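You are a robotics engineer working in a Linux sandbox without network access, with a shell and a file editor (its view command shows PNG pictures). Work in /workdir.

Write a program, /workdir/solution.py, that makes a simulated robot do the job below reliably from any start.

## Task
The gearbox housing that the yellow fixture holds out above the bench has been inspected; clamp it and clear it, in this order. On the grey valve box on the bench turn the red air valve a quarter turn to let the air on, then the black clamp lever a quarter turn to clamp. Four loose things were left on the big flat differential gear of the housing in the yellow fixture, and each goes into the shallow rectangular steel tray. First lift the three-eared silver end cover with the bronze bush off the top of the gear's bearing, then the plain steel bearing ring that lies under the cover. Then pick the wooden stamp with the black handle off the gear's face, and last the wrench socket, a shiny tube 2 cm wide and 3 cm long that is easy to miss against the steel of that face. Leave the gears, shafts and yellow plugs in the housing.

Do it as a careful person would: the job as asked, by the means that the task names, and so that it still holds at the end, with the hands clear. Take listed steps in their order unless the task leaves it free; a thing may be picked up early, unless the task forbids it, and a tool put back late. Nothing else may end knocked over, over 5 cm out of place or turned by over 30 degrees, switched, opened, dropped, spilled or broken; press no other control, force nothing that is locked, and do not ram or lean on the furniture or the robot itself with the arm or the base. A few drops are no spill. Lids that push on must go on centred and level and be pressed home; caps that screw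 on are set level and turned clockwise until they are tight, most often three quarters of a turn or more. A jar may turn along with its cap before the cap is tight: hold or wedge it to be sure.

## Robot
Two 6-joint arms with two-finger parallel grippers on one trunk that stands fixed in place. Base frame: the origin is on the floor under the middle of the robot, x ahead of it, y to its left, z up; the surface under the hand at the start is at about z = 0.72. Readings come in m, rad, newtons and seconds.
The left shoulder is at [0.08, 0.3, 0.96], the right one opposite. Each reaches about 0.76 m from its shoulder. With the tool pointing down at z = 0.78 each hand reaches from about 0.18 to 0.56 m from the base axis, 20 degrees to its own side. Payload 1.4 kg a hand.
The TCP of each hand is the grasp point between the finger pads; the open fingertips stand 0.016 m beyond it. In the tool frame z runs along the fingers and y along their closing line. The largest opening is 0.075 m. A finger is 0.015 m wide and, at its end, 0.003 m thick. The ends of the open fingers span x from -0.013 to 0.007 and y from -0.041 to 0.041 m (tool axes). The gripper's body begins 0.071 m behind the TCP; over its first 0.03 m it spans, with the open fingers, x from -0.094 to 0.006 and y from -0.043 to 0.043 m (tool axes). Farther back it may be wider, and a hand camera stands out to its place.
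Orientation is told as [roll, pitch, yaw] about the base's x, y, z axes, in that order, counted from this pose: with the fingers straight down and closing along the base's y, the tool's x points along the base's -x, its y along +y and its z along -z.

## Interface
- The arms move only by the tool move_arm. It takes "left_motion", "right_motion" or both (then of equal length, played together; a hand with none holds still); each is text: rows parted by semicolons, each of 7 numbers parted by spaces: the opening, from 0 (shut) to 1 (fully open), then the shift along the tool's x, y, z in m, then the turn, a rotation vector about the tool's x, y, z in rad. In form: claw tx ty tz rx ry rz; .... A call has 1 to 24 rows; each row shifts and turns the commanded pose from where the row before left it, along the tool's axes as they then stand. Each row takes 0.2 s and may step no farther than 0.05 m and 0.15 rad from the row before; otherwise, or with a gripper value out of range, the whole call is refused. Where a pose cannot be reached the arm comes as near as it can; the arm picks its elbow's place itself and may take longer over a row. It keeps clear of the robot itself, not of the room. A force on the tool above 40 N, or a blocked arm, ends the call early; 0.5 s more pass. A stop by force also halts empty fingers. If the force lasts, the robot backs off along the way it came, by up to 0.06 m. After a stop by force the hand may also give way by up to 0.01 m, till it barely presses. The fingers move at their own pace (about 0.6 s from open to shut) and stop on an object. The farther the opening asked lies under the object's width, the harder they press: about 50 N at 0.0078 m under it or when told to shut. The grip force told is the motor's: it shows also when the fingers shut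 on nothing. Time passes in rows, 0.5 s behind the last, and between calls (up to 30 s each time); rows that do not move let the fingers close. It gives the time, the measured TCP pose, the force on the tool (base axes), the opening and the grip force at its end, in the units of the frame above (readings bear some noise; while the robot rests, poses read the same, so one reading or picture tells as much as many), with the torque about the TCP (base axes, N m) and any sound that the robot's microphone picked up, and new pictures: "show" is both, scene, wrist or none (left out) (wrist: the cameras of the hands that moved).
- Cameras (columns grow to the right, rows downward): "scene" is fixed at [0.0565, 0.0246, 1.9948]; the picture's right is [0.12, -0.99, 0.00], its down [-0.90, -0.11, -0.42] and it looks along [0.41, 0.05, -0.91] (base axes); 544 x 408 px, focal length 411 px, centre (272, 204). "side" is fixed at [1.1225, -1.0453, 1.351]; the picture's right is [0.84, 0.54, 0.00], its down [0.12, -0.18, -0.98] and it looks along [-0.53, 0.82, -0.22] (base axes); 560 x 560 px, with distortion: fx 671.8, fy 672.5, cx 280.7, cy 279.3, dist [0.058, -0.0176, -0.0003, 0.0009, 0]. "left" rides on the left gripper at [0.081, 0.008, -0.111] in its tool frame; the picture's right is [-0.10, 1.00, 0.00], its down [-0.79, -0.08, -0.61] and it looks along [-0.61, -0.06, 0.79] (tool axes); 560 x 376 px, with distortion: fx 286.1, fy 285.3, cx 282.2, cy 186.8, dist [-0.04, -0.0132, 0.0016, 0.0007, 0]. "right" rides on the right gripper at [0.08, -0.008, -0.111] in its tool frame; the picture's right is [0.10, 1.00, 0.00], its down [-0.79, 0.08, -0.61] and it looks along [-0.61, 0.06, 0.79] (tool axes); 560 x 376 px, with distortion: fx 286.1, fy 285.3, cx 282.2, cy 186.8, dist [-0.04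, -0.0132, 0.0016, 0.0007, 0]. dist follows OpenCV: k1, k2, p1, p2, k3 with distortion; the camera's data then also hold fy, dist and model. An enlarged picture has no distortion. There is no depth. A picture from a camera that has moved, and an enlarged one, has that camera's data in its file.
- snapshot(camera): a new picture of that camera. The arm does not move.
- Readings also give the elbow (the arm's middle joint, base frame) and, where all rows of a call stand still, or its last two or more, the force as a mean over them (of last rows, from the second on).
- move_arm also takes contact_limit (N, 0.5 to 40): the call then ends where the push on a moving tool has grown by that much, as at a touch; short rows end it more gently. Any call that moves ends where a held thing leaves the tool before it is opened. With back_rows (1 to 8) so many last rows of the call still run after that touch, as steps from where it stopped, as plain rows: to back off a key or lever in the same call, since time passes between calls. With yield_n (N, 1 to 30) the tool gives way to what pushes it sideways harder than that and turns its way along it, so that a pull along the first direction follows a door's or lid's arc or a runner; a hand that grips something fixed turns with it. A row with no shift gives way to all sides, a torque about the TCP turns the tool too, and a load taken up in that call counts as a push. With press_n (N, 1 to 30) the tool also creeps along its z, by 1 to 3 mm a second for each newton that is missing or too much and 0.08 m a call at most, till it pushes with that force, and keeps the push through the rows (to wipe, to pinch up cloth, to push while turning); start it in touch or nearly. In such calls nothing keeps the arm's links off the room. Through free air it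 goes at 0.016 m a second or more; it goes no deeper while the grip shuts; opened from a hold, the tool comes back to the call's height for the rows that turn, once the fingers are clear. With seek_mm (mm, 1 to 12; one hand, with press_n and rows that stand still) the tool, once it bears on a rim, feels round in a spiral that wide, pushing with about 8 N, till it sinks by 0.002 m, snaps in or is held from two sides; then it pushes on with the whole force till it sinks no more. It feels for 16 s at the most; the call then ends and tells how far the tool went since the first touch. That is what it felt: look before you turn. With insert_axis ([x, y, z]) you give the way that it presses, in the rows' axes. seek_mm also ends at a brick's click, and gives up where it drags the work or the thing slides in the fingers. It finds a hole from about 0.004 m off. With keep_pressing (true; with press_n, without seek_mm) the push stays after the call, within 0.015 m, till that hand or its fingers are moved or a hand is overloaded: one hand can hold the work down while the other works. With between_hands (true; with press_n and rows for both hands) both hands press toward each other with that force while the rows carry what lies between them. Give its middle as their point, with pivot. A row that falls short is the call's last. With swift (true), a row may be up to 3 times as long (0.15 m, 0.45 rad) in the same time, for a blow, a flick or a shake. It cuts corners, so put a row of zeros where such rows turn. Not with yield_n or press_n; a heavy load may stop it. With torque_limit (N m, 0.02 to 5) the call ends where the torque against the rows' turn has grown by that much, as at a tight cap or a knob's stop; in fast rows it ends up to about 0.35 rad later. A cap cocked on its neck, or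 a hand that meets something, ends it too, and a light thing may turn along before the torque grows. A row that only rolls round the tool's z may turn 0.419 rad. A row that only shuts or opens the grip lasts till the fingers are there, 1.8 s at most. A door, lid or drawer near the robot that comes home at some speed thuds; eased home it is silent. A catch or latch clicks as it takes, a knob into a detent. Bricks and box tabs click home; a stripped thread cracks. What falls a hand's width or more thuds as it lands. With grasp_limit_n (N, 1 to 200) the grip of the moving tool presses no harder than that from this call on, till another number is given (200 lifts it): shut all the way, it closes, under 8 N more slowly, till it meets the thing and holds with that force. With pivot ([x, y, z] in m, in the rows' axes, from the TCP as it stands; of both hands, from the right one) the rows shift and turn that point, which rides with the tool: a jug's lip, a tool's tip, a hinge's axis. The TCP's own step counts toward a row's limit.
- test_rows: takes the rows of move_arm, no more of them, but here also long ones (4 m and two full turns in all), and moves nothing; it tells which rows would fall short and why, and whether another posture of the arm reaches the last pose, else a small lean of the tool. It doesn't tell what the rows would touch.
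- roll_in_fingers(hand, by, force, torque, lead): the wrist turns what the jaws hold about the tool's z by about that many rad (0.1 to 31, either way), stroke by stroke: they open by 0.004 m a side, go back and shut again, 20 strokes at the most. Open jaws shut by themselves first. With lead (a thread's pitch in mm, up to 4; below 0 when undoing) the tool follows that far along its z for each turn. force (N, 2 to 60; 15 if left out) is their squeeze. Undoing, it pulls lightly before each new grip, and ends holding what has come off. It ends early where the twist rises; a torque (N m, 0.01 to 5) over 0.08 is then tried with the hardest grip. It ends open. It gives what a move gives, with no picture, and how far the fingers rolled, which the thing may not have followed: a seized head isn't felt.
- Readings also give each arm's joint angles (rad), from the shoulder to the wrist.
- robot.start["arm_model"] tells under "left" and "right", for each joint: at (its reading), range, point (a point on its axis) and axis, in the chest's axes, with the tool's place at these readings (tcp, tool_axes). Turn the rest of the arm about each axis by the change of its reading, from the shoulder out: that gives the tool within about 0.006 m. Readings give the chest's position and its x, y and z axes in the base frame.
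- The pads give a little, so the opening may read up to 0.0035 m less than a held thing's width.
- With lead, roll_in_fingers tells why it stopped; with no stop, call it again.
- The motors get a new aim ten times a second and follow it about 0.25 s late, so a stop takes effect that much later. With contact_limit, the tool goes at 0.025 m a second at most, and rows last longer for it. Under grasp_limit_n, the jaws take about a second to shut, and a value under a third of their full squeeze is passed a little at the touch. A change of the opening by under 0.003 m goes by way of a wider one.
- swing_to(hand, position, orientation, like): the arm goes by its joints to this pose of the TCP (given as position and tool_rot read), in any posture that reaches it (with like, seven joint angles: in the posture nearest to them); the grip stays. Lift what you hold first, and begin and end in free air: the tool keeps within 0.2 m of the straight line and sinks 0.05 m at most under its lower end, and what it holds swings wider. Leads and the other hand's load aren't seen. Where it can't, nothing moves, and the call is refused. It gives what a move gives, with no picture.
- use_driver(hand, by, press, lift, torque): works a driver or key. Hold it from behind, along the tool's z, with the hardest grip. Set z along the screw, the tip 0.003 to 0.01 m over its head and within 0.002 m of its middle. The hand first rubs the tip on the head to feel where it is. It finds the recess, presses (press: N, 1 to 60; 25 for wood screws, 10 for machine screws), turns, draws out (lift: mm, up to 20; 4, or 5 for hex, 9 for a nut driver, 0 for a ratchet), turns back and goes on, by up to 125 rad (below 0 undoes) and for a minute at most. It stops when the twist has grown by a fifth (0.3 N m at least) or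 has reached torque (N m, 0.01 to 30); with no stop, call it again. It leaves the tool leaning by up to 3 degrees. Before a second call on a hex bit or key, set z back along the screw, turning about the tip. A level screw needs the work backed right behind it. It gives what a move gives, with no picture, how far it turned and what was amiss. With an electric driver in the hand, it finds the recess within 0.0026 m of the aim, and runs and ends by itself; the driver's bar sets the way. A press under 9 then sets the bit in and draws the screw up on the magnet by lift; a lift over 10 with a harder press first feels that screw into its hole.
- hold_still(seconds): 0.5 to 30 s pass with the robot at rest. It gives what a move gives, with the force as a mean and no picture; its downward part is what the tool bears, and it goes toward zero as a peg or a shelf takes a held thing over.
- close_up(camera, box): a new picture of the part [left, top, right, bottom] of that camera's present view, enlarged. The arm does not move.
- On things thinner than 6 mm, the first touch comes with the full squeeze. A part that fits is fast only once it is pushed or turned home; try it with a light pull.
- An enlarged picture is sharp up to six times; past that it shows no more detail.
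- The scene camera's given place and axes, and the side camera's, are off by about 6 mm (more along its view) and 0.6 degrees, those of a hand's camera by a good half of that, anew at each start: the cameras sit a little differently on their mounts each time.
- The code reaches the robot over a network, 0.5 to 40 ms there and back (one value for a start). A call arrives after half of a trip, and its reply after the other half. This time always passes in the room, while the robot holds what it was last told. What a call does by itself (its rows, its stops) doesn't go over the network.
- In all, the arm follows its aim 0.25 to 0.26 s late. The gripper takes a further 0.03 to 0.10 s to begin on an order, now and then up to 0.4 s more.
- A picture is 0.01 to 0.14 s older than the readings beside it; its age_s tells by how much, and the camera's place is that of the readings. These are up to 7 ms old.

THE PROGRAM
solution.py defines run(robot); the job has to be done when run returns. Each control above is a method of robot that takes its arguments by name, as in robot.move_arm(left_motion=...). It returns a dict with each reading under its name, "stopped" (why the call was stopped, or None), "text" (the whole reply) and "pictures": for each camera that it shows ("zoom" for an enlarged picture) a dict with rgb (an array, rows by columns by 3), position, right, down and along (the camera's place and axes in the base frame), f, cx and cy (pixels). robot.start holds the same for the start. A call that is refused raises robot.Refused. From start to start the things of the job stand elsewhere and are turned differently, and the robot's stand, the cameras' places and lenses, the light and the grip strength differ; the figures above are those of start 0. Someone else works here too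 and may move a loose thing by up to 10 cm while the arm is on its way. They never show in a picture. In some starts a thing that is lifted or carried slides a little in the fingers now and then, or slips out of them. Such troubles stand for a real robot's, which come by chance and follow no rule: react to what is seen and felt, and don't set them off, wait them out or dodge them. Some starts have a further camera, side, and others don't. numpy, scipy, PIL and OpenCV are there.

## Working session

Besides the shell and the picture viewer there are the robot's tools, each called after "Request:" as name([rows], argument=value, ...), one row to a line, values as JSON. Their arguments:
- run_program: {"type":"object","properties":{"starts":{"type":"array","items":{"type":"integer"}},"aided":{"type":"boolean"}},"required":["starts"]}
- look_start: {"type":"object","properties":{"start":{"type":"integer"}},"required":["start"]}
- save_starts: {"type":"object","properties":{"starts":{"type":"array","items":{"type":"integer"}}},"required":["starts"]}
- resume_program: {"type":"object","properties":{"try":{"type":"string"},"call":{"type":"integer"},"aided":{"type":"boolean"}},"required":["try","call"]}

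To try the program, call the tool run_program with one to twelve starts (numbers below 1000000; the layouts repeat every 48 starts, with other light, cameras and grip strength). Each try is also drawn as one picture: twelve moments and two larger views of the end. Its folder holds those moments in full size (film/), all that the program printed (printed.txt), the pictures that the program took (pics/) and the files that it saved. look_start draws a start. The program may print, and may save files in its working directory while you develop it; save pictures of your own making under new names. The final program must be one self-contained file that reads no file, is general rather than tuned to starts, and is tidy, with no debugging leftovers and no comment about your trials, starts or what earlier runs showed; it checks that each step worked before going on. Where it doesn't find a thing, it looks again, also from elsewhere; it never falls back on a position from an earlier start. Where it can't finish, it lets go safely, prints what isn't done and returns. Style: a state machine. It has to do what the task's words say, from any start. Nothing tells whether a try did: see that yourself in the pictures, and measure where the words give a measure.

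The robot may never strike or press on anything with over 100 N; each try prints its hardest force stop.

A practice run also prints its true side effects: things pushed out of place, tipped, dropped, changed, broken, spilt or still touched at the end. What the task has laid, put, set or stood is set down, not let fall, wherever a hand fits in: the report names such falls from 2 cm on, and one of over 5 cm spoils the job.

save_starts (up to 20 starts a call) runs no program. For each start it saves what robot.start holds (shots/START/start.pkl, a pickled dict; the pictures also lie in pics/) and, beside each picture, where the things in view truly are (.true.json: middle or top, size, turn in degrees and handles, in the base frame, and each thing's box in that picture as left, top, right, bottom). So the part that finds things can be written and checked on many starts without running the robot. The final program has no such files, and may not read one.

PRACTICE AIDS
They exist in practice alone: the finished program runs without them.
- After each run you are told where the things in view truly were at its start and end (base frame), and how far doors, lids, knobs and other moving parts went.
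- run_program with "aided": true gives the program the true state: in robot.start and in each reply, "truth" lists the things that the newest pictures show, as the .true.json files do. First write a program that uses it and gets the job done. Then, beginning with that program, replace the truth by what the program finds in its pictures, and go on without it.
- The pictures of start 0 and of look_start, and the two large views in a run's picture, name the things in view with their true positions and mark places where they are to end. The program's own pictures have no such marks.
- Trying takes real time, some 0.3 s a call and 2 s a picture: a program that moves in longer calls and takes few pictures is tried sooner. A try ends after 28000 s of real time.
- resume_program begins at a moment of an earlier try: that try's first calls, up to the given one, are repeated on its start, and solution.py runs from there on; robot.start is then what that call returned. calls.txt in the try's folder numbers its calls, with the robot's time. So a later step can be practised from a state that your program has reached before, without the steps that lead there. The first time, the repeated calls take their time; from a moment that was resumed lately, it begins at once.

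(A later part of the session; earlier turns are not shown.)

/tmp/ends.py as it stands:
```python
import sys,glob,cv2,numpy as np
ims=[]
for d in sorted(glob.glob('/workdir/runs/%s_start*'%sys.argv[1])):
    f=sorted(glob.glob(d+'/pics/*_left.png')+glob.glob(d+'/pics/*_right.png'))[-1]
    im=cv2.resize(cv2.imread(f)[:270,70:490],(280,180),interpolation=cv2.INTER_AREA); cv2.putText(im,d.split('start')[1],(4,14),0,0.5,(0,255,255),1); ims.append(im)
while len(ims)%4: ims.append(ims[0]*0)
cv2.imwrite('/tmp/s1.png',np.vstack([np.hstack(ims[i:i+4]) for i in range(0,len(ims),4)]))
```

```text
truly, at the end (base frame, m): red air valve middle [0.646, -0.13, 0.794], turned to 90.0 degrees (shut 0.0, open 90.0); black clamp lever middle [0.63, -0.271, 0.794], turned to -0.0 degrees (shut 0.0, open 90.0); bearing end cover middle [0.423, -0.055, 0.734], turned -116.0 degrees; steel drip tray middle [0.421, -0.005, 0.732], turned -30.0 degrees; bearing outer ring middle [0.417, 0.04, 0.732], turned -71.0 degrees; inspection stamp middle [0.483, 0.023, 0.758], turned -107.0 degrees; socket middle [0.345, -0.026, 0.738], turned -101.0 degrees; differential gear middle [0.677, 0.249, 1.111], turned -39.0 degrees; taper roller bearing middle [0.61, 0.23, 0.735], turned -60.0 degrees; taper roller bearing middle [0.61, 0.31, 0.735], turned -90.0 degrees; taper roller bearing middle [0.61, 0.15, 0.735], turned -30.0 degrees; short-pinion output shaft middle [0.732, 0.135, 1.082], turned -22.0 degrees; blue parts tray middle [0.66, 0.19, 0.729], turned -90.0 degrees; taper roller bearing middle [0.61, 0.07, 0.735], turned 0.0 degrees; bronze bush middle [0.423, -0.055, 0.745], slid to 0.0 (shut 0.0, open 0.011); gearbox housing middle [0.756, 0.218, 1.061], turned -39.0 degrees
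truly, parts that move: red air valve turns from 0 (shut) to 90 (open) degrees: 0 at the start, 0 to 90 on the way, 90 at the end; black clamp lever turns from 0 (shut) to 90 (open) degrees: 90 at the start, -0 to 90 on the way, -0 at the end; plugs drawer slides from 0 (shut) to 360 (open) mm: 0 at the start, 0 to 0 on the way, 0 at the end; bolts drawer slides from 0 (shut) to 360 (open) mm: 0 at the start, 0 to 0 on the way, 0 at the end; gauge power key slides from 0 (shut) to 2 (open) mm: -0 at the start, -0 to -0 on the way, -0 at the end; gauge plunger slides from 0 (shut) to 37 (open) mm: -0 at the start, -0 to -0 on the way, -0 at the end; gauge lifting lever turns from 0 (shut) to 60 (open) degrees: -0 at the start, -0 to -0 on the way, -0 at the end; bronze bush slides from 0 (shut) to 11 (open) mm: 0 at the start, 0 to 0 on the way, 0 at the end
All done.

start 8045: the program ran to its end; ended at 397 s after 240 calls; force stops 0; side effects: none; picture: runs/079_start8045/film.png
truly, at the start (base frame, m): red air valve middle [0.58, -0.146, 0.794], turned to 0.0 degrees (shut 0.0, open 90.0); black clamp lever middle [0.596, -0.255, 0.794], turned to 90.0 degrees (shut 0.0, open 90.0); bearing end cover middle [0.63, 0.246, 1.227], turned -90.0 degrees; steel drip tray middle [0.388, -0.047, 0.732], turned 8.0 degrees; bearing outer ring middle [0.627, 0.249, 1.209], turned -90.0 degrees; inspection stamp middle [0.558, 0.208, 1.195], turned -59.0 degrees; socket middle [0.565, 0.29, 1.175], turned -90.0 degrees; taper roller bearing middle [0.56, 0.31, 0.735], turned -90.0 degrees; taper roller bearing middle [0.56, 0.23, 0.735], turned -60.0 degrees; taper roller bearing middle [0.56, 0.15, 0.735], turned -30.0 degrees; blue parts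 tray middle [0.61, 0.19, 0.729], turned -90.0 degrees; plugs drawer middle [0.386, -0.07, 0.597], slid to 0.0 (shut 0.0, open 0.36); taper roller bearing middle [0.56, 0.07, 0.735], turned 0.0 degrees; bolts drawer middle [0.386, -0.57, 0.597], slid to 0.0 (shut 0.0, open 0.36); differential gear middle [0.627, 0.249, 1.111], turned -39.0 degrees; gauge plunger middle [0.64, -0.63, 0.801], slid to -0.0 (shut 0.0, open 0.037)
truly, at the end (base frame, m): red air valve middle [0.596, -0.13, 0.794], turned to 90.0 degrees (shut 0.0, open 90.0); black clamp lever middle [0.58, -0.271, 0.794], turned to -0.0 degrees (shut 0.0, open 90.0); bearing end cover middle [0.412, -0.081, 0.734], turned -135.0 degrees; steel drip tray middle [0.388, -0.047, 0.732], turned 8.0 degrees; bearing outer ring middle [0.356, -0.01, 0.732], turned -69.0 degrees; inspection stamp middle [0.422, 0.015, 0.758], turned -96.0 degrees; socket middle [0.356, -0.115, 0.738], turned -133.0 degrees; differential gear middle [0.627, 0.249, 1.111], turned -39.0 degrees; taper roller bearing middle [0.56, 0.31, 0.735], turned -90.0 degrees; taper roller bearing middle [0.56, 0.23, 0.735], turned -60.0 degrees; taper roller bearing middle [0.56, 0.15, 0.735], turned -30.0 degrees; short-pinion output shaft middle [0.682, 0.135, 1.082], turned -22.0 degrees; blue parts tray middle [0.61, 0.19, 0.729], turned -90.0 degrees; taper roller bearing middle [0.56, 0.07, 0.735], turned 0.0 degrees; gearbox housing middle [0.706, 0.218, 1.061], turned -39.0 degrees; wide-gear output shaft middle [0.758, 0.261, 1.079], turned -5.0 degrees
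truly, parts that move: red air valve turns from 0 (shut) to 90 (open) degrees: 0 at the start, 0 to 90 on the way, 90 at the end; black clamp lever turns from 0 (shut) to 90 (open) degrees: 90 at the start, -0 to 90 on the way, -0 at the end; plugs drawer slides from 0 (shut) to 360 (open) mm: 0 at the start, 0 to 0 on the way, 0 at the end; bolts drawer slides from 0 (shut) to 360 (open) mm: 0 at the start, 0 to 0 on the way, 0 at the end; gauge plunger slides from 0 (shut) to 37 (open) mm: -0 at the start, -0 to -0 on the way, -0 at the end; bronze bush slides from 0 (shut) to 11 (open) mm: 0 at the start, 0 to 0 on the way, 0 at the end; yellow clamp jaw slides from -3 (shut) to 40 (open) mm: 0.7 at the start, 0.7 to 0.7 on the way, 0.7 at the end; gauge lifting lever turns from 0 (shut) to 60 (open) degrees: -0 at the start, -0 to -0 on the way, -0 at the end
All done.

start 8049: the program ran to its end; ended at 474 s after 291 calls; force stops 0; side effects: none; picture: runs/079_start8049/film.png
truly, at the start (base frame, m): red air valve middle [0.63, -0.146, 0.794], turned to 0.0 degrees (shut 0.0, open 90.0); black clamp lever middle [0.646, -0.255, 0.794], turned to 90.0 degrees (shut 0.0, open 90.0); bearing end cover middle [0.68, 0.246, 1.227], turned -90.0 degrees; steel drip tray middle [0.382, -0.171, 0.732], turned -75.0 degrees; bearing outer ring middle [0.677, 0.249, 1.209], turned -90.0 degrees; inspection stamp middle [0.608, 0.208, 1.195], turned -59.0 degrees; socket middle [0.615, 0.29, 1.175], turned -90.0 degrees; taper roller bearing middle [0.61, 0.31, 0.735], turned -90.0 degrees; taper roller bearing middle [0.61, 0.23, 0.735], turned -60.0 degrees; taper roller bearing middle [0.61, 0.15, 0.735], turned -30.0 degrees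; blue parts tray middle [0.66, 0.19, 0.729], turned -90.0 degrees; taper roller bearing middle [0.61, 0.07, 0.735], turned 0.0 degrees; differential gear middle [0.677, 0.249, 1.111], turned -39.0 degrees; plugs drawer middle [0.436, -0.07, 0.597], slid to 0.0 (shut 0.0, open 0.36); bolts drawer middle [0.436, -0.57, 0.597], slid to 0.0 (shut 0.0, open 0.36); short-pinion output shaft middle [0.732, 0.135, 1.082], turned -22.0 degrees
truly, at the end (base frame, m): red air valve middle [0.646, -0.13, 0.794], turned to 90.0 degrees (shut 0.0, open 90.0); black clamp lever middle [0.63, -0.271, 0.794], turned to -0.0 degrees (shut 0.0, open 90.0); bearing end cover middle [0.423, -0.182, 0.734], turned -134.0 degrees; steel drip tray middle [0.382, -0.171, 0.732], turned -75.0 degrees; bearing outer ring middle [0.322, -0.164, 0.732], turned -160.0 degrees; inspection stamp middle [0.328, -0.227, 0.758], turned -79.0 degrees; socket middle [0.424, -0.099, 0.738], turned -150.0 degrees; differential gear middle [0.677, 0.249, 1.111], turned -39.0 degrees; taper roller bearing middle [0.61, 0.23, 0.735], turned -60.0 degrees; taper roller bearing middle [0.61, 0.31, 0.735], turned -90.0 degrees; taper roller bearing middle [0.61, 0.15, 0.735], turned -30.0 degrees; short-pinion output shaft middle [0.732, 0.135, 1.082], turned -22.0 degrees; blue parts tray middle [0.66, 0.19, 0.729], turned -90.0 degrees; taper roller bearing middle [0.61, 0.07, 0.735], turned 0.0 degrees; gearbox housing middle [0.756, 0.218, 1.061], turned -39.0 degrees; wide-gear output shaft middle [0.808, 0.261, 1.079], turned -5.0 degrees
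truly, parts that move: red air valve turns from 0 (shut) to 90 (open) degrees: 0 at the start, 0 to 90 on the way, 90 at the end; black clamp lever turns from 0 (shut) to 90 (open) degrees: 90 at the start, -0 to 90 on the way, -0 at the end; plugs drawer slides from 0 (shut) to 360 (open) mm: 0 at the start, 0 to 0 on the way, 0 at the end; bolts drawer slides from 0 (shut) to 360 (open) mm: 0 at the start, 0 to 0 on the way, 0 at the end; gauge power key slides from 0 (shut) to 2 (open) mm: -0 at the start, -0 to -0 on the way, -0 at the end; bronze bush slides from 0 (shut) to 11 (open) mm: 0 at the start, 0 to 0 on the way, 0 at the end; gauge plunger slides from 0 (shut) to 37 (open) mm: -0 at the start, -0 to -0 on the way, -0 at the end; gauge lifting lever turns from 0 (shut) to 60 (open) degrees: -0 at the start, -0 to -0 on the way, -0 at the end
All done.

start 8053: the program ran to its end; ended at 415 s after 249 calls; force stops 0; side effects: none; picture: runs/079_start8053/film.png
truly, at the start (base frame, m): red air valve middle [0.53, -0.146, 0.794], turned to 0.0 degrees (shut 0.0, open 90.0); black clamp lever middle [0.546, -0.255, 0.794], turned to 90.0 degrees (shut 0.0, open 90.0); bearing end cover middle [0.58, 0.246, 1.227], turned -90.0 degrees; steel drip tray middle [0.305, -0.003, 0.732], turned -72.0 degrees; bearing outer ring middle [0.577, 0.249, 1.209], turned -90.0 degrees; inspection stamp middle [0.508, 0.208, 1.195], turned -59.0 degrees; socket middle [0.515, 0.29, 1.175], turned -90.0 degrees; taper roller bearing middle [0.51, 0.31, 0.735], turned -90.0 degrees; taper roller bearing middle [0.51, 0.23, 0.735], turned -60.0 degrees; taper roller bearing middle [0.51, 0.15, 0.735], turned -30.0 degrees; blue parts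 tray middle [0.56, 0.19, 0.729], turned -90.0 degrees; taper roller bearing middle [0.51, 0.07, 0.735], turned 0.0 degrees; differential gear middle [0.577, 0.249, 1.111], turned -39.0 degrees; plugs drawer middle [0.336, -0.07, 0.597], slid to 0.0 (shut 0.0, open 0.36); gauge plunger middle [0.59, -0.63, 0.801], slid to -0.0 (shut 0.0, open 0.037); bolts drawer middle [0.336, -0.57, 0.597], slid to 0.0 (shut 0.0, open 0.36)
truly, at the end (base frame, m): red air valve middle [0.546, -0.13, 0.794], turned to 90.0 degrees (shut 0.0, open 90.0); black clamp lever middle [0.53, -0.271, 0.794], turned to -0.0 degrees (shut 0.0, open 90.0); bearing end cover middle [0.34, -0.003, 0.734], turned -140.0 degrees; steel drip tray middle [0.305, -0.003, 0.732], turned -72.0 degrees; bearing outer ring middle [0.257, -0.049, 0.732], turned -178.0 degrees; inspection stamp middle [0.26, 0.025, 0.758], turned -150.0 degrees; socket middle [0.35, 0.074, 0.738], turned -128.0 degrees; differential gear middle [0.577, 0.249, 1.111], turned -39.0 degrees; taper roller bearing middle [0.51, 0.23, 0.735], turned -60.0 degrees; taper roller bearing middle [0.51, 0.31, 0.735], turned -90.0 degrees; taper roller bearing middle [0.51, 0.15, 0.735], turned -30.0 degrees; short-pinion output shaft middle [0.632, 0.135, 1.082], turned -22.0 degrees; bronze bush middle [0.34, -0.003, 0.745], slid to 0.0 (shut 0.0, open 0.011); blue parts tray middle [0.56, 0.19, 0.729], turned -90.0 degrees; taper roller bearing middle [0.51, 0.07, 0.735], turned 0.0 degrees; gauge lifting lever middle [0.595, -0.674, 0.858], turned to -0.0 degrees (shut 0.0, open 60.0)
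truly, parts that move: red air valve turns from 0 (shut) to 90 (open) degrees: 0 at the start, 0 to 90 on the way, 90 at the end; black clamp lever turns from 0 (shut) to 90 (open) degrees: 90 at the start, -0 to 90 on the way, -0 at the end; plugs drawer slides from 0 (shut) to 360 (open) mm: 0 at the start, 0 to 0 on the way, 0 at the end; gauge plunger slides from 0 (shut) to 37 (open) mm: -0 at the start, -0 to -0 on the way, -0 at the end; bolts drawer slides from 0 (shut) to 360 (open) mm: 0 at the start, 0 to 0 on the way, 0 at the end; gauge lifting lever turns from 0 (shut) to 60 (open) degrees: -0 at the start, -0 to -0 on the way, -0 at the end; bronze bush slides from 0 (shut) to 11 (open) mm: 0 at the start, 0 to 0 on the way, 0 at the end; yellow clamp jaw slides from -3 (shut) to 40 (open) mm: 0.7 at the start, 0.7 to 0.7 on the way, 0.7 at the end
All done.

start 8057: the program ran to its end; ended at 413 s after 240 calls; force stops 0; side effects: none; picture: runs/079_start8057/film.png
truly, at the start (base frame, m): red air valve middle [0.58, -0.146, 0.794], turned to 0.0 degrees (shut 0.0, open 90.0); black clamp lever middle [0.596, -0.255, 0.794], turned to 90.0 degrees (shut 0.0, open 90.0); bearing end cover middle [0.63, 0.246, 1.227], turned -90.0 degrees; steel drip tray middle [0.336, -0.081, 0.732], turned -157.0 degrees; bearing outer ring middle [0.627, 0.249, 1.209], turned -90.0 degrees; inspection stamp middle [0.558, 0.208, 1.195], turned -59.0 degrees; socket middle [0.565, 0.29, 1.175], turned -90.0 degrees; taper roller bearing middle [0.56, 0.31, 0.735], turned -90.0 degrees; taper roller bearing middle [0.56, 0.23, 0.735], turned -60.0 degrees; taper roller bearing middle [0.56, 0.15, 0.735], turned -30.0 degrees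; blue parts tray middle [0.61, 0.19, 0.729], turned -90.0 degrees; plugs drawer middle [0.386, -0.07, 0.597], slid to 0.0 (shut 0.0, open 0.36); taper roller bearing middle [0.56, 0.07, 0.735], turned 0.0 degrees; bolts drawer middle [0.386, -0.57, 0.597], slid to 0.0 (shut 0.0, open 0.36); differential gear middle [0.627, 0.249, 1.111], turned -39.0 degrees; gauge plunger middle [0.64, -0.63, 0.801], slid to -0.0 (shut 0.0, open 0.037)
truly, at the end (base frame, m): red air valve middle [0.596, -0.13, 0.794], turned to 90.0 degrees (shut 0.0, open 90.0); black clamp lever middle [0.58, -0.271, 0.794], turned to -0.0 degrees (shut 0.0, open 90.0); bearing end cover middle [0.366, -0.113, 0.734], turned -147.0 degrees; steel drip tray middle [0.336, -0.081, 0.732], turned -157.0 degrees; bearing outer ring middle [0.289, -0.051, 0.732], turned -132.0 degrees; inspection stamp middle [0.353, -0.024, 0.758], turned -108.0 degrees; socket middle [0.32, -0.171, 0.738], turned -132.0 degrees; differential gear middle [0.627, 0.249, 1.111], turned -39.0 degrees; taper roller bearing middle [0.56, 0.31, 0.735], turned -90.0 degrees; taper roller bearing middle [0.56, 0.23, 0.735], turned -60.0 degrees; taper roller bearing middle [0.56, 0.15, 0.735], turned -30.0 degrees; short-pinion output shaft middle [0.682, 0.135, 1.082], turned -22.0 degrees; blue parts tray middle [0.61, 0.19, 0.729], turned -90.0 degrees; taper roller bearing middle [0.56, 0.07, 0.735], turned 0.0 degrees; bolts drawer middle [0.386, -0.57, 0.597], slid to 0.0 (shut 0.0, open 0.36); gearbox housing middle [0.706, 0.218, 1.061], turned -39.0 degrees
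truly, parts that move: red air valve turns from 0 (shut) to 90 (open) degrees: 0 at the start, 0 to 90 on the way, 90 at the end; black clamp lever turns from 0 (shut) to 90 (open) degrees: 90 at the start, -0 to 90 on the way, -0 at the end; plugs drawer slides from 0 (shut) to 360 (open) mm: 0 at the start, 0 to 0 on the way, 0 at the end; bolts drawer slides from 0 (shut) to 360 (open) mm: 0 at the start, 0 to 0 on the way, 0 at the end; gauge plunger slides from 0 (shut) to 37 (open) mm: -0 at the start, -0 to -0 on the way, -0 at the end; bronze bush slides from 0 (shut) to 11 (open) mm: 0 at the start, 0 to 0 on the way, 0 at the end; yellow clamp jaw slides from -3 (shut) to 40 (open) mm: 0.7 at the start, 0.7 to 0.7 on the way, 0.7 at the end; gauge lifting lever turns from 0 (shut) to 60 (open) degrees: -0 at the start, -0 to -0 on the way, -0 at the end
All done.

start 8061: the program ran to its end; ended at 500 s after 293 calls; force stops 0; side effects: none; picture: runs/079_start8061/film.png
truly, at the start (base frame, m): red air valve middle [0.63, -0.096, 0.794], turned to 0.0 degrees (shut 0.0, open 90.0); black clamp lever middle [0.646, -0.205, 0.794], turned to 90.0 degrees (shut 0.0, open 90.0); bearing end cover middle [0.68, 0.296, 1.227], turned -90.0 degrees; steel drip tray middle [0.381, -0.051, 0.732], turned 77.0 degrees; bearing outer ring middle [0.677, 0.299, 1.209], turned -90.0 degrees; inspection stamp middle [0.608, 0.258, 1.195], turned -59.0 degrees; socket middle [0.615, 0.34, 1.175], turned -90.0 degrees; taper roller bearing middle [0.61, 0.28, 0.735], turned -60.0 degrees; taper roller bearing middle [0.61, 0.36, 0.735], turned -90.0 degrees; taper roller bearing middle [0.61, 0.2, 0.735], turned -30.0 degrees; blue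 parts tray middle [0.66, 0.24, 0.729], turned -90.0 degrees; taper roller bearing middle [0.61, 0.12, 0.735], turned 0.0 degrees; bolts drawer middle [0.436, -0.52, 0.597], slid to 0.0 (shut 0.0, open 0.36); differential gear middle [0.677, 0.299, 1.111], turned -39.0 degrees; gauge power key middle [0.678, -0.58, 0.855], slid to -0.0 (shut 0.0, open 0.002); plugs drawer middle [0.436, -0.02, 0.597], slid to 0.0 (shut 0.0, open 0.36)
truly, at the end (base frame, m): red air valve middle [0.646, -0.08, 0.794], turned to 90.0 degrees (shut 0.0, open 90.0); black clamp lever middle [0.631, -0.221, 0.794], turned to 2.7 degrees (shut 0.0, open 90.0); bearing end cover middle [0.423, -0.07, 0.734], turned -160.0 degrees; steel drip tray middle [0.381, -0.051, 0.732], turned 77.0 degrees; bearing outer ring middle [0.348, -0.021, 0.732], turned -164.0 degrees; inspection stamp middle [0.305, -0.07, 0.758], turned -91.0 degrees; socket middle [0.453, -0.006, 0.738], turned -168.0 degrees; differential gear middle [0.677, 0.299, 1.111], turned -39.0 degrees; taper roller bearing middle [0.61, 0.28, 0.735], turned -60.0 degrees; taper roller bearing middle [0.61, 0.36, 0.735], turned -90.0 degrees; taper roller bearing middle [0.61, 0.2, 0.735], turned -30.0 degrees; short-pinion output shaft middle [0.732, 0.185, 1.082], turned -22.0 degrees; blue parts tray middle [0.66, 0.24, 0.729], turned -90.0 degrees; taper roller bearing middle [0.61, 0.12, 0.735], turned 0.0 degrees; gearbox housing middle [0.756, 0.268, 1.061], turned -39.0 degrees; wide-gear output shaft middle [0.808, 0.311, 1.079], turned -5.0 degrees
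truly, parts that move: red air valve turns from 0 (shut) to 90 (open) degrees: 0 at the start, 0 to 90 on the way, 90 at the end; black clamp lever turns from 0 (shut) to 90 (open) degrees: 90 at the start, 2.7 to 90 on the way, 2.7 at the end; bolts drawer slides from 0 (shut) to 360 (open) mm: 0 at the start, 0 to 0 on the way, 0 at the end; gauge power key slides from 0 (shut) to 2 (open) mm: -0 at the start, -0 to -0 on the way, -0 at the end; plugs drawer slides from 0 (shut) to 360 (open) mm: 0 at the start, 0 to 0 on the way, 0 at the end; gauge plunger slides from 0 (shut) to 37 (open) mm: -0 at the start, -0 to -0 on the way, -0 at the end; gauge lifting lever turns from 0 (shut) to 60 (open) degrees: -0 at the start, -0 to -0 on the way, -0 at the end; bronze bush slides from 0 (shut) to 11 (open) mm: 0 at the start, 0 to 0 on the way, 0 at the end
All done.
```

```bash
cd /workdir && python /tmp/ends.py 079 && python - <<'E'
import cv2,glob,numpy as np
a=cv2.imread('/tmp/s1.png')
fs=sorted(glob.glob('runs/079_start8061/pics/*_right.png'))[-1:]+sorted(glob.glob('runs/079_start8061/pics/*_left.png'))[-1:]
print(fs,len(glob.glob('runs/079_start8061/pics/*_right.png')))
cv2.imwrite('/tmp/s1.png',np.vstack([a,np.hstack([cv2.imread(f) for f in fs])]))
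E
```

```text
['runs/079_start8061/pics/072_right.png', 'runs/079_start8061/pics/330_left.png'] 5
```

View /tmp/s1.png

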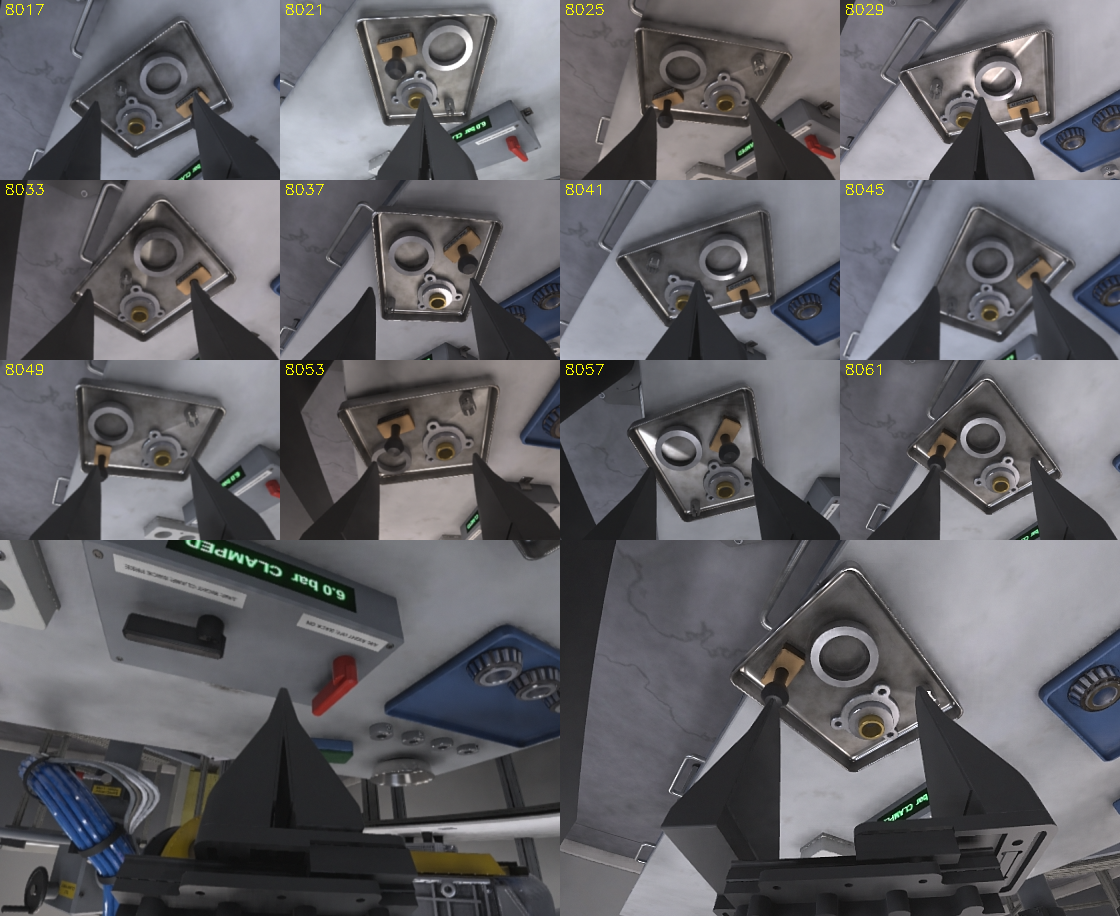

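Request:
run_program(starts=[8016,8020,8024,8028,8032,8036,8040,8044,8048,8052,8056,8060])

```text
start 8016: the program ran to its end; ended at 414 s after 252 calls; force stops 0; side effects: none; picture: runs/080_start8016/film.png
truly, at the start (base frame, m): red air valve middle [0.58, -0.146, 0.794], turned to 0.0 degrees (shut 0.0, open 90.0); black clamp lever middle [0.596, -0.255, 0.794], turned to 90.0 degrees (shut 0.0, open 90.0); bearing end cover middle [0.63, 0.246, 1.227], turned -90.0 degrees; steel drip tray middle [0.365, -0.03, 0.732], turned -38.0 degrees; bearing outer ring middle [0.627, 0.249, 1.209], turned -90.0 degrees; inspection stamp middle [0.558, 0.208, 1.195], turned -59.0 degrees; socket middle [0.565, 0.29, 1.175], turned -90.0 degrees; taper roller bearing middle [0.56, 0.31, 0.735], turned -90.0 degrees; taper roller bearing middle [0.56, 0.23, 0.735], turned -60.0 degrees; taper roller bearing middle [0.56, 0.15, 0.735], turned -30.0 degrees; blue parts tray middle [0.61, 0.19, 0.729], turned -90.0 degrees; plugs drawer middle [0.386, -0.07, 0.597], slid to 0.0 (shut 0.0, open 0.36); taper roller bearing middle [0.56, 0.07, 0.735], turned 0.0 degrees; differential gear middle [0.627, 0.249, 1.111], turned -39.0 degrees; gauge plunger middle [0.64, -0.63, 0.801], slid to -0.0 (shut 0.0, open 0.037)
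truly, at the end (base frame, m): red air valve middle [0.596, -0.13, 0.794], turned to 90.0 degrees (shut 0.0, open 90.0); black clamp lever middle [0.58, -0.271, 0.794], turned to -0.0 degrees (shut 0.0, open 90.0); bearing end cover middle [0.358, -0.08, 0.734], turned -134.0 degrees; steel drip tray middle [0.365, -0.03, 0.732], turned -38.0 degrees; bearing outer ring middle [0.366, 0.012, 0.732], turned -92.0 degrees; inspection stamp middle [0.432, -0.018, 0.758], turned -114.0 degrees; socket middle [0.314, -0.03, 0.738], turned -121.0 degrees; differential gear middle [0.627, 0.249, 1.111], turned -39.0 degrees; taper roller bearing middle [0.56, 0.31, 0.735], turned -90.0 degrees; taper roller bearing middle [0.56, 0.23, 0.735], turned -60.0 degrees; taper roller bearing middle [0.56, 0.15, 0.735], turned -30.0 degrees; short-pinion output shaft middle [0.682, 0.135, 1.082], turned -22.0 degrees; blue parts tray middle [0.61, 0.19, 0.729], turned -90.0 degrees; taper roller bearing middle [0.56, 0.07, 0.735], turned 0.0 degrees; bolts drawer middle [0.386, -0.57, 0.597], slid to 0.0 (shut 0.0, open 0.36); gearbox housing middle [0.706, 0.218, 1.061], turned -39.0 degrees
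truly, parts that move: red air valve turns from 0 (shut) to 90 (open) degrees: 0 at the start, 0 to 90 on the way, 90 at the end; black clamp lever turns from 0 (shut) to 90 (open) degrees: 90 at the start, -0 to 90 on the way, -0 at the end; plugs drawer slides from 0 (shut) to 360 (open) mm: 0 at the start, 0 to 0 on the way, 0 at the end; gauge plunger slides from 0 (shut) to 37 (open) mm: -0 at the start, -0 to -0 on the way, -0 at the end; bronze bush slides from 0 (shut) to 11 (open) mm: 0 at the start, 0 to 0 on the way, 0 at the end; bolts drawer slides from 0 (shut) to 360 (open) mm: 0 at the start, 0 to 0 on the way, 0 at the end; yellow clamp jaw slides from -3 (shut) to 40 (open) mm: 0.7 at the start, 0.7 to 0.7 on the way, 0.7 at the end; gauge lifting lever turns from 0 (shut) to 60 (open) degrees: -0 at the start, -0 to -0 on the way, -0 at the end
All done.

start 8020: the program ran to its end; ended at 501 s after 312 calls; force stops 0; side effects: none; picture: runs/080_start8020/film.png
truly, at the start (base frame, m): red air valve middle [0.63, -0.096, 0.794], turned to 0.0 degrees (shut 0.0, open 90.0); black clamp lever middle [0.646, -0.205, 0.794], turned to 90.0 degrees (shut 0.0, open 90.0); bearing end cover middle [0.68, 0.296, 1.227], turned -90.0 degrees; steel drip tray middle [0.426, -0.122, 0.732], turned -46.0 degrees; bearing outer ring middle [0.677, 0.299, 1.209], turned -90.0 degrees; inspection stamp middle [0.608, 0.258, 1.195], turned -59.0 degrees; socket middle [0.615, 0.34, 1.175], turned -90.0 degrees; taper roller bearing middle [0.61, 0.28, 0.735], turned -60.0 degrees; taper roller bearing middle [0.61, 0.36, 0.735], turned -90.0 degrees; taper roller bearing middle [0.61, 0.2, 0.735], turned -30.0 degrees;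 blue parts tray middle [0.66, 0.24, 0.729], turned -90.0 degrees; taper roller bearing middle [0.61, 0.12, 0.735], turned 0.0 degrees; differential gear middle [0.677, 0.299, 1.111], turned -39.0 degrees; bolts drawer middle [0.436, -0.52, 0.597], slid to 0.0 (shut 0.0, open 0.36); gauge power key middle [0.678, -0.58, 0.855], slid to -0.0 (shut 0.0, open 0.002); short-pinion output shaft middle [0.732, 0.185, 1.082], turned -22.0 degrees
truly, at the end (base frame, m): red air valve middle [0.646, -0.08, 0.794], turned to 90.0 degrees (shut 0.0, open 90.0); black clamp lever middle [0.63, -0.221, 0.794], turned to -0.0 degrees (shut 0.0, open 90.0); bearing end cover middle [0.408, -0.166, 0.734], turned -151.0 degrees; steel drip tray middle [0.426, -0.122, 0.732], turned -46.0 degrees; bearing outer ring middle [0.428, -0.072, 0.732], turned -122.0 degrees; inspection stamp middle [0.481, -0.101, 0.758], turned -78.0 degrees; socket middle [0.336, -0.125, 0.738], turned -108.0 degrees; differential gear middle [0.677, 0.299, 1.111], turned -39.0 degrees; taper roller bearing middle [0.61, 0.28, 0.735], turned -60.0 degrees; taper roller bearing middle [0.61, 0.36, 0.735], turned -90.0 degrees; taper roller bearing middle [0.61, 0.2, 0.735], turned -30.0 degrees; short-pinion output shaft middle [0.732, 0.185, 1.082], turned -22.0 degrees; blue parts tray middle [0.66, 0.24, 0.729], turned -90.0 degrees; taper roller bearing middle [0.61, 0.12, 0.735], turned 0.0 degrees; gearbox housing middle [0.756, 0.268, 1.061], turned -39.0 degrees; wide-gear output shaft middle [0.808, 0.311, 1.079], turned -5.0 degrees
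truly, parts that move: red air valve turns from 0 (shut) to 90 (open) degrees: 0 at the start, 0 to 90 on the way, 90 at the end; black clamp lever turns from 0 (shut) to 90 (open) degrees: 90 at the start, -0 to 90 on the way, -0 at the end; bolts drawer slides from 0 (shut) to 360 (open) mm: 0 at the start, 0 to 0 on the way, 0 at the end; gauge power key slides from 0 (shut) to 2 (open) mm: -0 at the start, -0 to -0 on the way, -0 at the end; plugs drawer slides from 0 (shut) to 360 (open) mm: 0 at the start, 0 to 0 on the way, 0 at the end; gauge plunger slides from 0 (shut) to 37 (open) mm: -0 at the start, -0 to -0 on the way, -0 at the end; bronze bush slides from 0 (shut) to 11 (open) mm: 0 at the start, 0 to 0 on the way, 0 at the end; yellow clamp jaw slides from -3 (shut) to 40 (open) mm: 0.7 at the start, 0.7 to 0.7 on the way, 0.7 at the end
All done.

start 8024: the program ran to its end; ended at 429 s after 243 calls; force stops 0; side effects: none; picture: runs/080_start8024/film.png
truly, at the start (base frame, m): red air valve middle [0.53, -0.146, 0.794], turned to 0.0 degrees (shut 0.0, open 90.0); black clamp lever middle [0.546, -0.255, 0.794], turned to 90.0 degrees (shut 0.0, open 90.0); bearing end cover middle [0.58, 0.246, 1.227], turned -90.0 degrees; steel drip tray middle [0.307, -0.179, 0.732], turned -163.0 degrees; bearing outer ring middle [0.577, 0.249, 1.209], turned -90.0 degrees; inspection stamp middle [0.508, 0.208, 1.195], turned -59.0 degrees; socket middle [0.515, 0.29, 1.175], turned -90.0 degrees; taper roller bearing middle [0.51, 0.31, 0.735], turned -90.0 degrees; taper roller bearing middle [0.51, 0.23, 0.735], turned -60.0 degrees; taper roller bearing middle [0.51, 0.15, 0.735], turned -30.0 degrees; blue parts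 tray middle [0.56, 0.19, 0.729], turned -90.0 degrees; taper roller bearing middle [0.51, 0.07, 0.735], turned 0.0 degrees; differential gear middle [0.577, 0.249, 1.111], turned -39.0 degrees; plugs drawer middle [0.336, -0.07, 0.597], slid to 0.0 (shut 0.0, open 0.36); gauge plunger middle [0.59, -0.63, 0.801], slid to -0.0 (shut 0.0, open 0.037); bolts drawer middle [0.336, -0.57, 0.597], slid to 0.0 (shut 0.0, open 0.36)
truly, at the end (base frame, m): red air valve middle [0.546, -0.13, 0.794], turned to 90.0 degrees (shut 0.0, open 90.0); black clamp lever middle [0.53, -0.271, 0.794], turned to -0.0 degrees (shut 0.0, open 90.0); bearing end cover middle [0.346, -0.218, 0.734], turned -151.0 degrees; steel drip tray middle [0.309, -0.181, 0.732], turned -162.0 degrees; bearing outer ring middle [0.305, -0.111, 0.732], turned 176.0 degrees; inspection stamp middle [0.271, -0.173, 0.758], turned 172.0 degrees; socket middle [0.287, -0.257, 0.738], turned -166.0 degrees; differential gear middle [0.577, 0.249, 1.111], turned -39.0 degrees; taper roller bearing middle [0.51, 0.31, 0.735], turned -90.0 degrees; taper roller bearing middle [0.51, 0.23, 0.735], turned -60.0 degrees; taper roller bearing middle [0.51, 0.15, 0.735], turned -30.0 degrees; blue parts tray middle [0.56, 0.19, 0.729], turned -90.0 degrees; short-pinion output shaft middle [0.632, 0.135, 1.082], turned -22.0 degrees; taper roller bearing middle [0.51, 0.07, 0.735], turned 0.0 degrees; gauge lifting lever middle [0.595, -0.674, 0.858], turned to -0.0 degrees (shut 0.0, open 60.0); gauge plunger middle [0.59, -0.63, 0.801], slid to -0.0 (shut 0.0, open 0.037)
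truly, parts that move: red air valve turns from 0 (shut) to 90 (open) degrees: 0 at the start, 0 to 90 on the way, 90 at the end; black clamp lever turns from 0 (shut) to 90 (open) degrees: 90 at the start, -0 to 90 on the way, -0 at the end; plugs drawer slides from 0 (shut) to 360 (open) mm: 0 at the start, 0 to 0 on the way, 0 at the end; gauge plunger slides from 0 (shut) to 37 (open) mm: -0 at the start, -0 to -0 on the way, -0 at the end; bolts drawer slides from 0 (shut) to 360 (open) mm: 0 at the start, 0 to 0 on the way, 0 at the end; gauge lifting lever turns from 0 (shut) to 60 (open) degrees: -0 at the start, -0 to -0 on the way, -0 at the end; bronze bush slides from 0 (shut) to 11 (open) mm: 0 at the start, 0 to 0 on the way, 0 at the end; yellow clamp jaw slides from -3 (shut) to 40 (open) mm: 0.7 at the start, 0.7 to 0.7 on the way, 0.7 at the end
All done.

start 8028: the program ran to its end; ended at 516 s after 303 calls; force stops 0; side effects: none; picture: runs/080_start8028/film.png
truly, at the start (base frame, m): red air valve middle [0.58, -0.146, 0.794], turned to 0.0 degrees (shut 0.0, open 90.0); black clamp lever middle [0.596, -0.255, 0.794], turned to 90.0 degrees (shut 0.0, open 90.0); bearing end cover middle [0.63, 0.246, 1.227], turned -90.0 degrees; steel drip tray middle [0.411, -0.115, 0.732], turned -9.0 degrees; bearing outer ring middle [0.627, 0.249, 1.209], turned -90.0 degrees; inspection stamp middle [0.558, 0.208, 1.195], turned -59.0 degrees; socket middle [0.565, 0.29, 1.175], turned -90.0 degrees; taper roller bearing middle [0.56, 0.31, 0.735], turned -90.0 degrees; taper roller bearing middle [0.56, 0.23, 0.735], turned -60.0 degrees; taper roller bearing middle [0.56, 0.15, 0.735], turned -30.0 degrees;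 blue parts tray middle [0.61, 0.19, 0.729], turned -90.0 degrees; plugs drawer middle [0.386, -0.07, 0.597], slid to 0.0 (shut 0.0, open 0.36); taper roller bearing middle [0.56, 0.07, 0.735], turned 0.0 degrees; bolts drawer middle [0.386, -0.57, 0.597], slid to 0.0 (shut 0.0, open 0.36); differential gear middle [0.627, 0.249, 1.111], turned -39.0 degrees; gauge power key middle [0.628, -0.63, 0.855], slid to -0.0 (shut 0.0, open 0.002)
truly, at the end (base frame, m): red air valve middle [0.596, -0.13, 0.794], turned to 90.0 degrees (shut 0.0, open 90.0); black clamp lever middle [0.58, -0.271, 0.794], turned to -0.0 degrees (shut 0.0, open 90.0); bearing end cover middle [0.413, -0.157, 0.734], turned -137.0 degrees; steel drip tray middle [0.411, -0.115, 0.732], turned -9.0 degrees; bearing outer ring middle [0.395, -0.076, 0.732], turned -85.0 degrees; inspection stamp middle [0.457, -0.053, 0.758], turned -98.0 degrees; socket middle [0.35, -0.132, 0.738], turned -92.0 degrees; differential gear middle [0.627, 0.249, 1.111], turned -39.0 degrees; taper roller bearing middle [0.56, 0.31, 0.735], turned -90.0 degrees; taper roller bearing middle [0.56, 0.23, 0.735], turned -60.0 degrees; taper roller bearing middle [0.56, 0.15, 0.735], turned -30.0 degrees; short-pinion output shaft middle [0.682, 0.135, 1.082], turned -22.0 degrees; blue parts tray middle [0.61, 0.19, 0.729], turned -90.0 degrees; taper roller bearing middle [0.56, 0.07, 0.735], turned 0.0 degrees; gauge power key middle [0.628, -0.63, 0.855], slid to -0.0 (shut 0.0, open 0.002); gearbox housing middle [0.706, 0.218, 1.061], turned -39.0 degrees
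truly, parts that move: red air valve turns from 0 (shut) to 90 (open) degrees: 0 at the start, 0 to 90 on the way, 90 at the end; black clamp lever turns from 0 (shut) to 90 (open) degrees: 90 at the start, -0 to 90 on the way, -0 at the end; plugs drawer slides from 0 (shut) to 360 (open) mm: 0 at the start, 0 to 0 on the way, 0 at the end; bolts drawer slides from 0 (shut) to 360 (open) mm: 0 at the start, 0 to 0 on the way, 0 at the end; gauge power key slides from 0 (shut) to 2 (open) mm: -0 at the start, -0 to -0 on the way, -0 at the end; gauge plunger slides from 0 (shut) to 37 (open) mm: -0 at the start, -0 to -0 on the way, -0 at the end; gauge lifting lever turns from 0 (shut) to 60 (open) degrees: -0 at the start, -0 to -0 on the way, -0 at the end; bronze bush slides from 0 (shut) to 11 (open) mm: 0 at the start, 0 to 0 on the way, 0 at the end
Setback: the left arm stopped in row 18 (left hand): the held thing left the tool; the commanded pose is now the measured one.
Setback: the left arm stopped in row 7 (left hand): the held thing left the tool; the commanded pose is now the measured one.
All done.

start 8032: the program ran to its end; ended at 475 s after 285 calls; force stops 0; side effects: none; picture: runs/080_start8032/film.png
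truly, at the start (base frame, m): red air valve middle [0.63, -0.096, 0.794], turned to 0.0 degrees (shut 0.0, open 90.0); black clamp lever middle [0.646, -0.205, 0.794], turned to 90.0 degrees (shut 0.0, open 90.0); bearing end cover middle [0.68, 0.296, 1.227], turned -90.0 degrees; steel drip tray middle [0.405, -0.039, 0.732], turned -9.0 degrees; bearing outer ring middle [0.677, 0.299, 1.209], turned -90.0 degrees; inspection stamp middle [0.608, 0.258, 1.195], turned -59.0 degrees; socket middle [0.615, 0.34, 1.175], turned -90.0 degrees; taper roller bearing middle [0.61, 0.28, 0.735], turned -60.0 degrees; taper roller bearing middle [0.61, 0.36, 0.735], turned -90.0 degrees; taper roller bearing middle [0.61, 0.2, 0.735], turned -30.0 degrees; blue parts tray middle [0.66, 0.24, 0.729], turned -90.0 degrees; taper roller bearing middle [0.61, 0.12, 0.735], turned 0.0 degrees; differential gear middle [0.677, 0.299, 1.111], turned -39.0 degrees; gauge power key middle [0.678, -0.58, 0.855], slid to -0.0 (shut 0.0, open 0.002); short-pinion output shaft middle [0.732, 0.185, 1.082], turned -22.0 degrees; plugs drawer middle [0.436, -0.02, 0.597], slid to 0.0 (shut 0.0, open 0.36)
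truly, at the end (base frame, m): red air valve middle [0.646, -0.08, 0.794], turned to 90.0 degrees (shut 0.0, open 90.0); black clamp lever middle [0.63, -0.221, 0.794], turned to -0.0 degrees (shut 0.0, open 90.0); bearing end cover middle [0.415, -0.082, 0.734], turned -103.0 degrees; steel drip tray middle [0.405, -0.039, 0.732], turned -9.0 degrees; bearing outer ring middle [0.384, 0.004, 0.732], turned -104.0 degrees; inspection stamp middle [0.453, 0.013, 0.758], turned -74.0 degrees; socket middle [0.347, -0.057, 0.738], turned -103.0 degrees; differential gear middle [0.677, 0.299, 1.111], turned -39.0 degrees; taper roller bearing middle [0.61, 0.28, 0.735], turned -60.0 degrees; taper roller bearing middle [0.61, 0.36, 0.735], turned -90.0 degrees; taper roller bearing middle [0.61, 0.2, 0.735], turned -30.0 degrees; short-pinion output shaft middle [0.732, 0.185, 1.082], turned -22.0 degrees; taper roller bearing middle [0.61, 0.12, 0.735], turned 0.0 degrees; blue parts tray middle [0.66, 0.24, 0.729], turned -90.0 degrees; gearbox housing middle [0.756, 0.268, 1.061], turned -39.0 degrees; wide-gear output shaft middle [0.808, 0.311, 1.079], turned -5.0 degrees
truly, parts that move: red air valve turns from 0 (shut) to 90 (open) degrees: 0 at the start, 0 to 90 on the way, 90 at the end; black clamp lever turns from 0 (shut) to 90 (open) degrees: 90 at the start, -0 to 90 on the way, -0 at the end; gauge power key slides from 0 (shut) to 2 (open) mm: -0 at the start, -0 to -0 on the way, -0 at the end; plugs drawer slides from 0 (shut) to 360 (open) mm: 0 at the start, 0 to 0 on the way, 0 at the end; gauge plunger slides from 0 (shut) to 37 (open) mm: -0 at the start, -0 to -0 on the way, -0 at the end; gauge lifting lever turns from 0 (shut) to 60 (open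) degrees: -0 at the start, -0 to -0 on the way, -0 at the end; bronze bush slides from 0 (shut) to 11 (open) mm: 0 at the start, 0 to 0 on the way, 0 at the end; bolts drawer slides from 0 (shut) to 360 (open) mm: 0 at the start, 0 to 0 on the way, 0 at the end
All done.

start 8036: the program ran to its end; ended at 538 s after 315 calls; force stops 0; side effects: none; picture: runs/080_start8036/film.png
truly, at the start (base frame, m): red air valve middle [0.63, -0.096, 0.794], turned to 0.0 degrees (shut 0.0, open 90.0); black clamp lever middle [0.646, -0.205, 0.794], turned to 90.0 degrees (shut 0.0, open 90.0); bearing end cover middle [0.68, 0.296, 1.227], turned -90.0 degrees; steel drip tray middle [0.389, -0.117, 0.732], turned 1.0 degrees; bearing outer ring middle [0.677, 0.299, 1.209], turned -90.0 degrees; inspection stamp middle [0.608, 0.258, 1.195], turned -59.0 degrees; socket middle [0.615, 0.34, 1.175], turned -90.0 degrees; taper roller bearing middle [0.61, 0.28, 0.735], turned -60.0 degrees; taper roller bearing middle [0.61, 0.36, 0.735], turned -90.0 degrees; taper roller bearing middle [0.61, 0.2, 0.735], turned -30.0 degrees; blue parts tray middle [0.66, 0.24, 0.729], turned -90.0 degrees; taper roller bearing middle [0.61, 0.12, 0.735], turned 0.0 degrees; bolts drawer middle [0.436, -0.52, 0.597], slid to 0.0 (shut 0.0, open 0.36); differential gear middle [0.677, 0.299, 1.111], turned -39.0 degrees; gauge power key middle [0.678, -0.58, 0.855], slid to -0.0 (shut 0.0, open 0.002); plugs drawer middle [0.436, -0.02, 0.597], slid to 0.0 (shut 0.0, open 0.36)
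truly, at the end (base frame, m): red air valve middle [0.646, -0.08, 0.794], turned to 90.0 degrees (shut 0.0, open 90.0); black clamp lever middle [0.63, -0.221, 0.794], turned to -0.0 degrees (shut 0.0, open 90.0); bearing end cover middle [0.399, -0.157, 0.734], turned -122.0 degrees; steel drip tray middle [0.388, -0.118, 0.732], turned 1.0 degrees; bearing outer ring middle [0.356, -0.075, 0.732], turned -171.0 degrees; inspection stamp middle [0.422, -0.062, 0.758], turned -81.0 degrees; socket middle [0.333, -0.191, 0.738], turned -113.0 degrees; differential gear middle [0.677, 0.299, 1.111], turned -39.0 degrees; taper roller bearing middle [0.61, 0.28, 0.735], turned -60.0 degrees; taper roller bearing middle [0.61, 0.36, 0.735], turned -90.0 degrees; taper roller bearing middle [0.61, 0.2, 0.735], turned -30.0 degrees; short-pinion output shaft middle [0.732, 0.185, 1.082], turned -22.0 degrees; taper roller bearing middle [0.61, 0.12, 0.735], turned 0.0 degrees; blue parts tray middle [0.66, 0.24, 0.729], turned -90.0 degrees; gearbox housing middle [0.756, 0.268, 1.061], turned -39.0 degrees; wide-gear output shaft middle [0.808, 0.311, 1.079], turned -5.0 degrees
truly, parts that move: red air valve turns from 0 (shut) to 90 (open) degrees: 0 at the start, 0 to 90 on the way, 90 at the end; black clamp lever turns from 0 (shut) to 90 (open) degrees: 90 at the start, -0 to 90 on the way, -0 at the end; bolts drawer slides from 0 (shut) to 360 (open) mm: 0 at the start, 0 to 0 on the way, 0 at the end; gauge power key slides from 0 (shut) to 2 (open) mm: -0 at the start, -0 to -0 on the way, -0 at the end; plugs drawer slides from 0 (shut) to 360 (open) mm: 0 at the start, 0 to 0 on the way, 0 at the end; gauge plunger slides from 0 (shut) to 37 (open) mm: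 -0 at the start, -0 to -0 on the way, -0 at the end; bronze bush slides from 0 (shut) to 11 (open) mm: 0 at the start, 0 to 0 on the way, 0 at the end; yellow clamp jaw slides from -3 (shut) to 40 (open) mm: 0.7 at the start, 0.7 to 0.7 on the way, 0.7 at the end
All done.

start 8040: the program ran to its end; ended at 413 s after 246 calls; force stops 0; side effects: none; picture: runs/080_start8040/film.png
truly, at the start (base frame, m): red air valve middle [0.58, -0.146, 0.794], turned to 0.0 degrees (shut 0.0, open 90.0); black clamp lever middle [0.596, -0.255, 0.794], turned to 90.0 degrees (shut 0.0, open 90.0); bearing end cover middle [0.63, 0.246, 1.227], turned -90.0 degrees; steel drip tray middle [0.347, 0.03, 0.732], turned 64.0 degrees; bearing outer ring middle [0.627, 0.249, 1.209], turned -90.0 degrees; inspection stamp middle [0.558, 0.208, 1.195], turned -59.0 degrees; socket middle [0.565, 0.29, 1.175], turned -90.0 degrees; taper roller bearing middle [0.56, 0.31, 0.735], turned -90.0 degrees; taper roller bearing middle [0.56, 0.23, 0.735], turned -60.0 degrees; taper roller bearing middle [0.56, 0.15, 0.735], turned -30.0 degrees; blue parts tray middle [0.61, 0.19, 0.729], turned -90.0 degrees; plugs drawer middle [0.386, -0.07, 0.597], slid to 0.0 (shut 0.0, open 0.36); taper roller bearing middle [0.56, 0.07, 0.735], turned 0.0 degrees; bolts drawer middle [0.386, -0.57, 0.597], slid to 0.0 (shut 0.0, open 0.36); differential gear middle [0.627, 0.249, 1.111], turned -39.0 degrees; gauge plunger middle [0.64, -0.63, 0.801], slid to -0.0 (shut 0.0, open 0.037)
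truly, at the end (base frame, m): red air valve middle [0.596, -0.13, 0.794], turned to 90.0 degrees (shut 0.0, open 90.0); black clamp lever middle [0.58, -0.271, 0.794], turned to -0.0 degrees (shut 0.0, open 90.0); bearing end cover middle [0.376, -0.005, 0.734], turned -132.0 degrees; steel drip tray middle [0.347, 0.03, 0.732], turned 64.0 degrees; bearing outer ring middle [0.326, 0.075, 0.732], turned -144.0 degrees; inspection stamp middle [0.281, 0.016, 0.758], turned -151.0 degrees; socket middle [0.428, 0.054, 0.738], turned -166.0 degrees; differential gear middle [0.627, 0.249, 1.111], turned -39.0 degrees; taper roller bearing middle [0.56, 0.31, 0.735], turned -90.0 degrees; taper roller bearing middle [0.56, 0.23, 0.735], turned -60.0 degrees; taper roller bearing middle [0.56, 0.15, 0.735], turned -30.0 degrees; bronze bush middle [0.376, -0.005, 0.745], slid to 0.0 (shut 0.0, open 0.011); blue parts tray middle [0.61, 0.19, 0.729], turned -90.0 degrees; short-pinion output shaft middle [0.682, 0.135, 1.082], turned -22.0 degrees; taper roller bearing middle [0.56, 0.07, 0.735], turned 0.0 degrees; bolts drawer middle [0.386, -0.57, 0.597], slid to 0.0 (shut 0.0, open 0.36)
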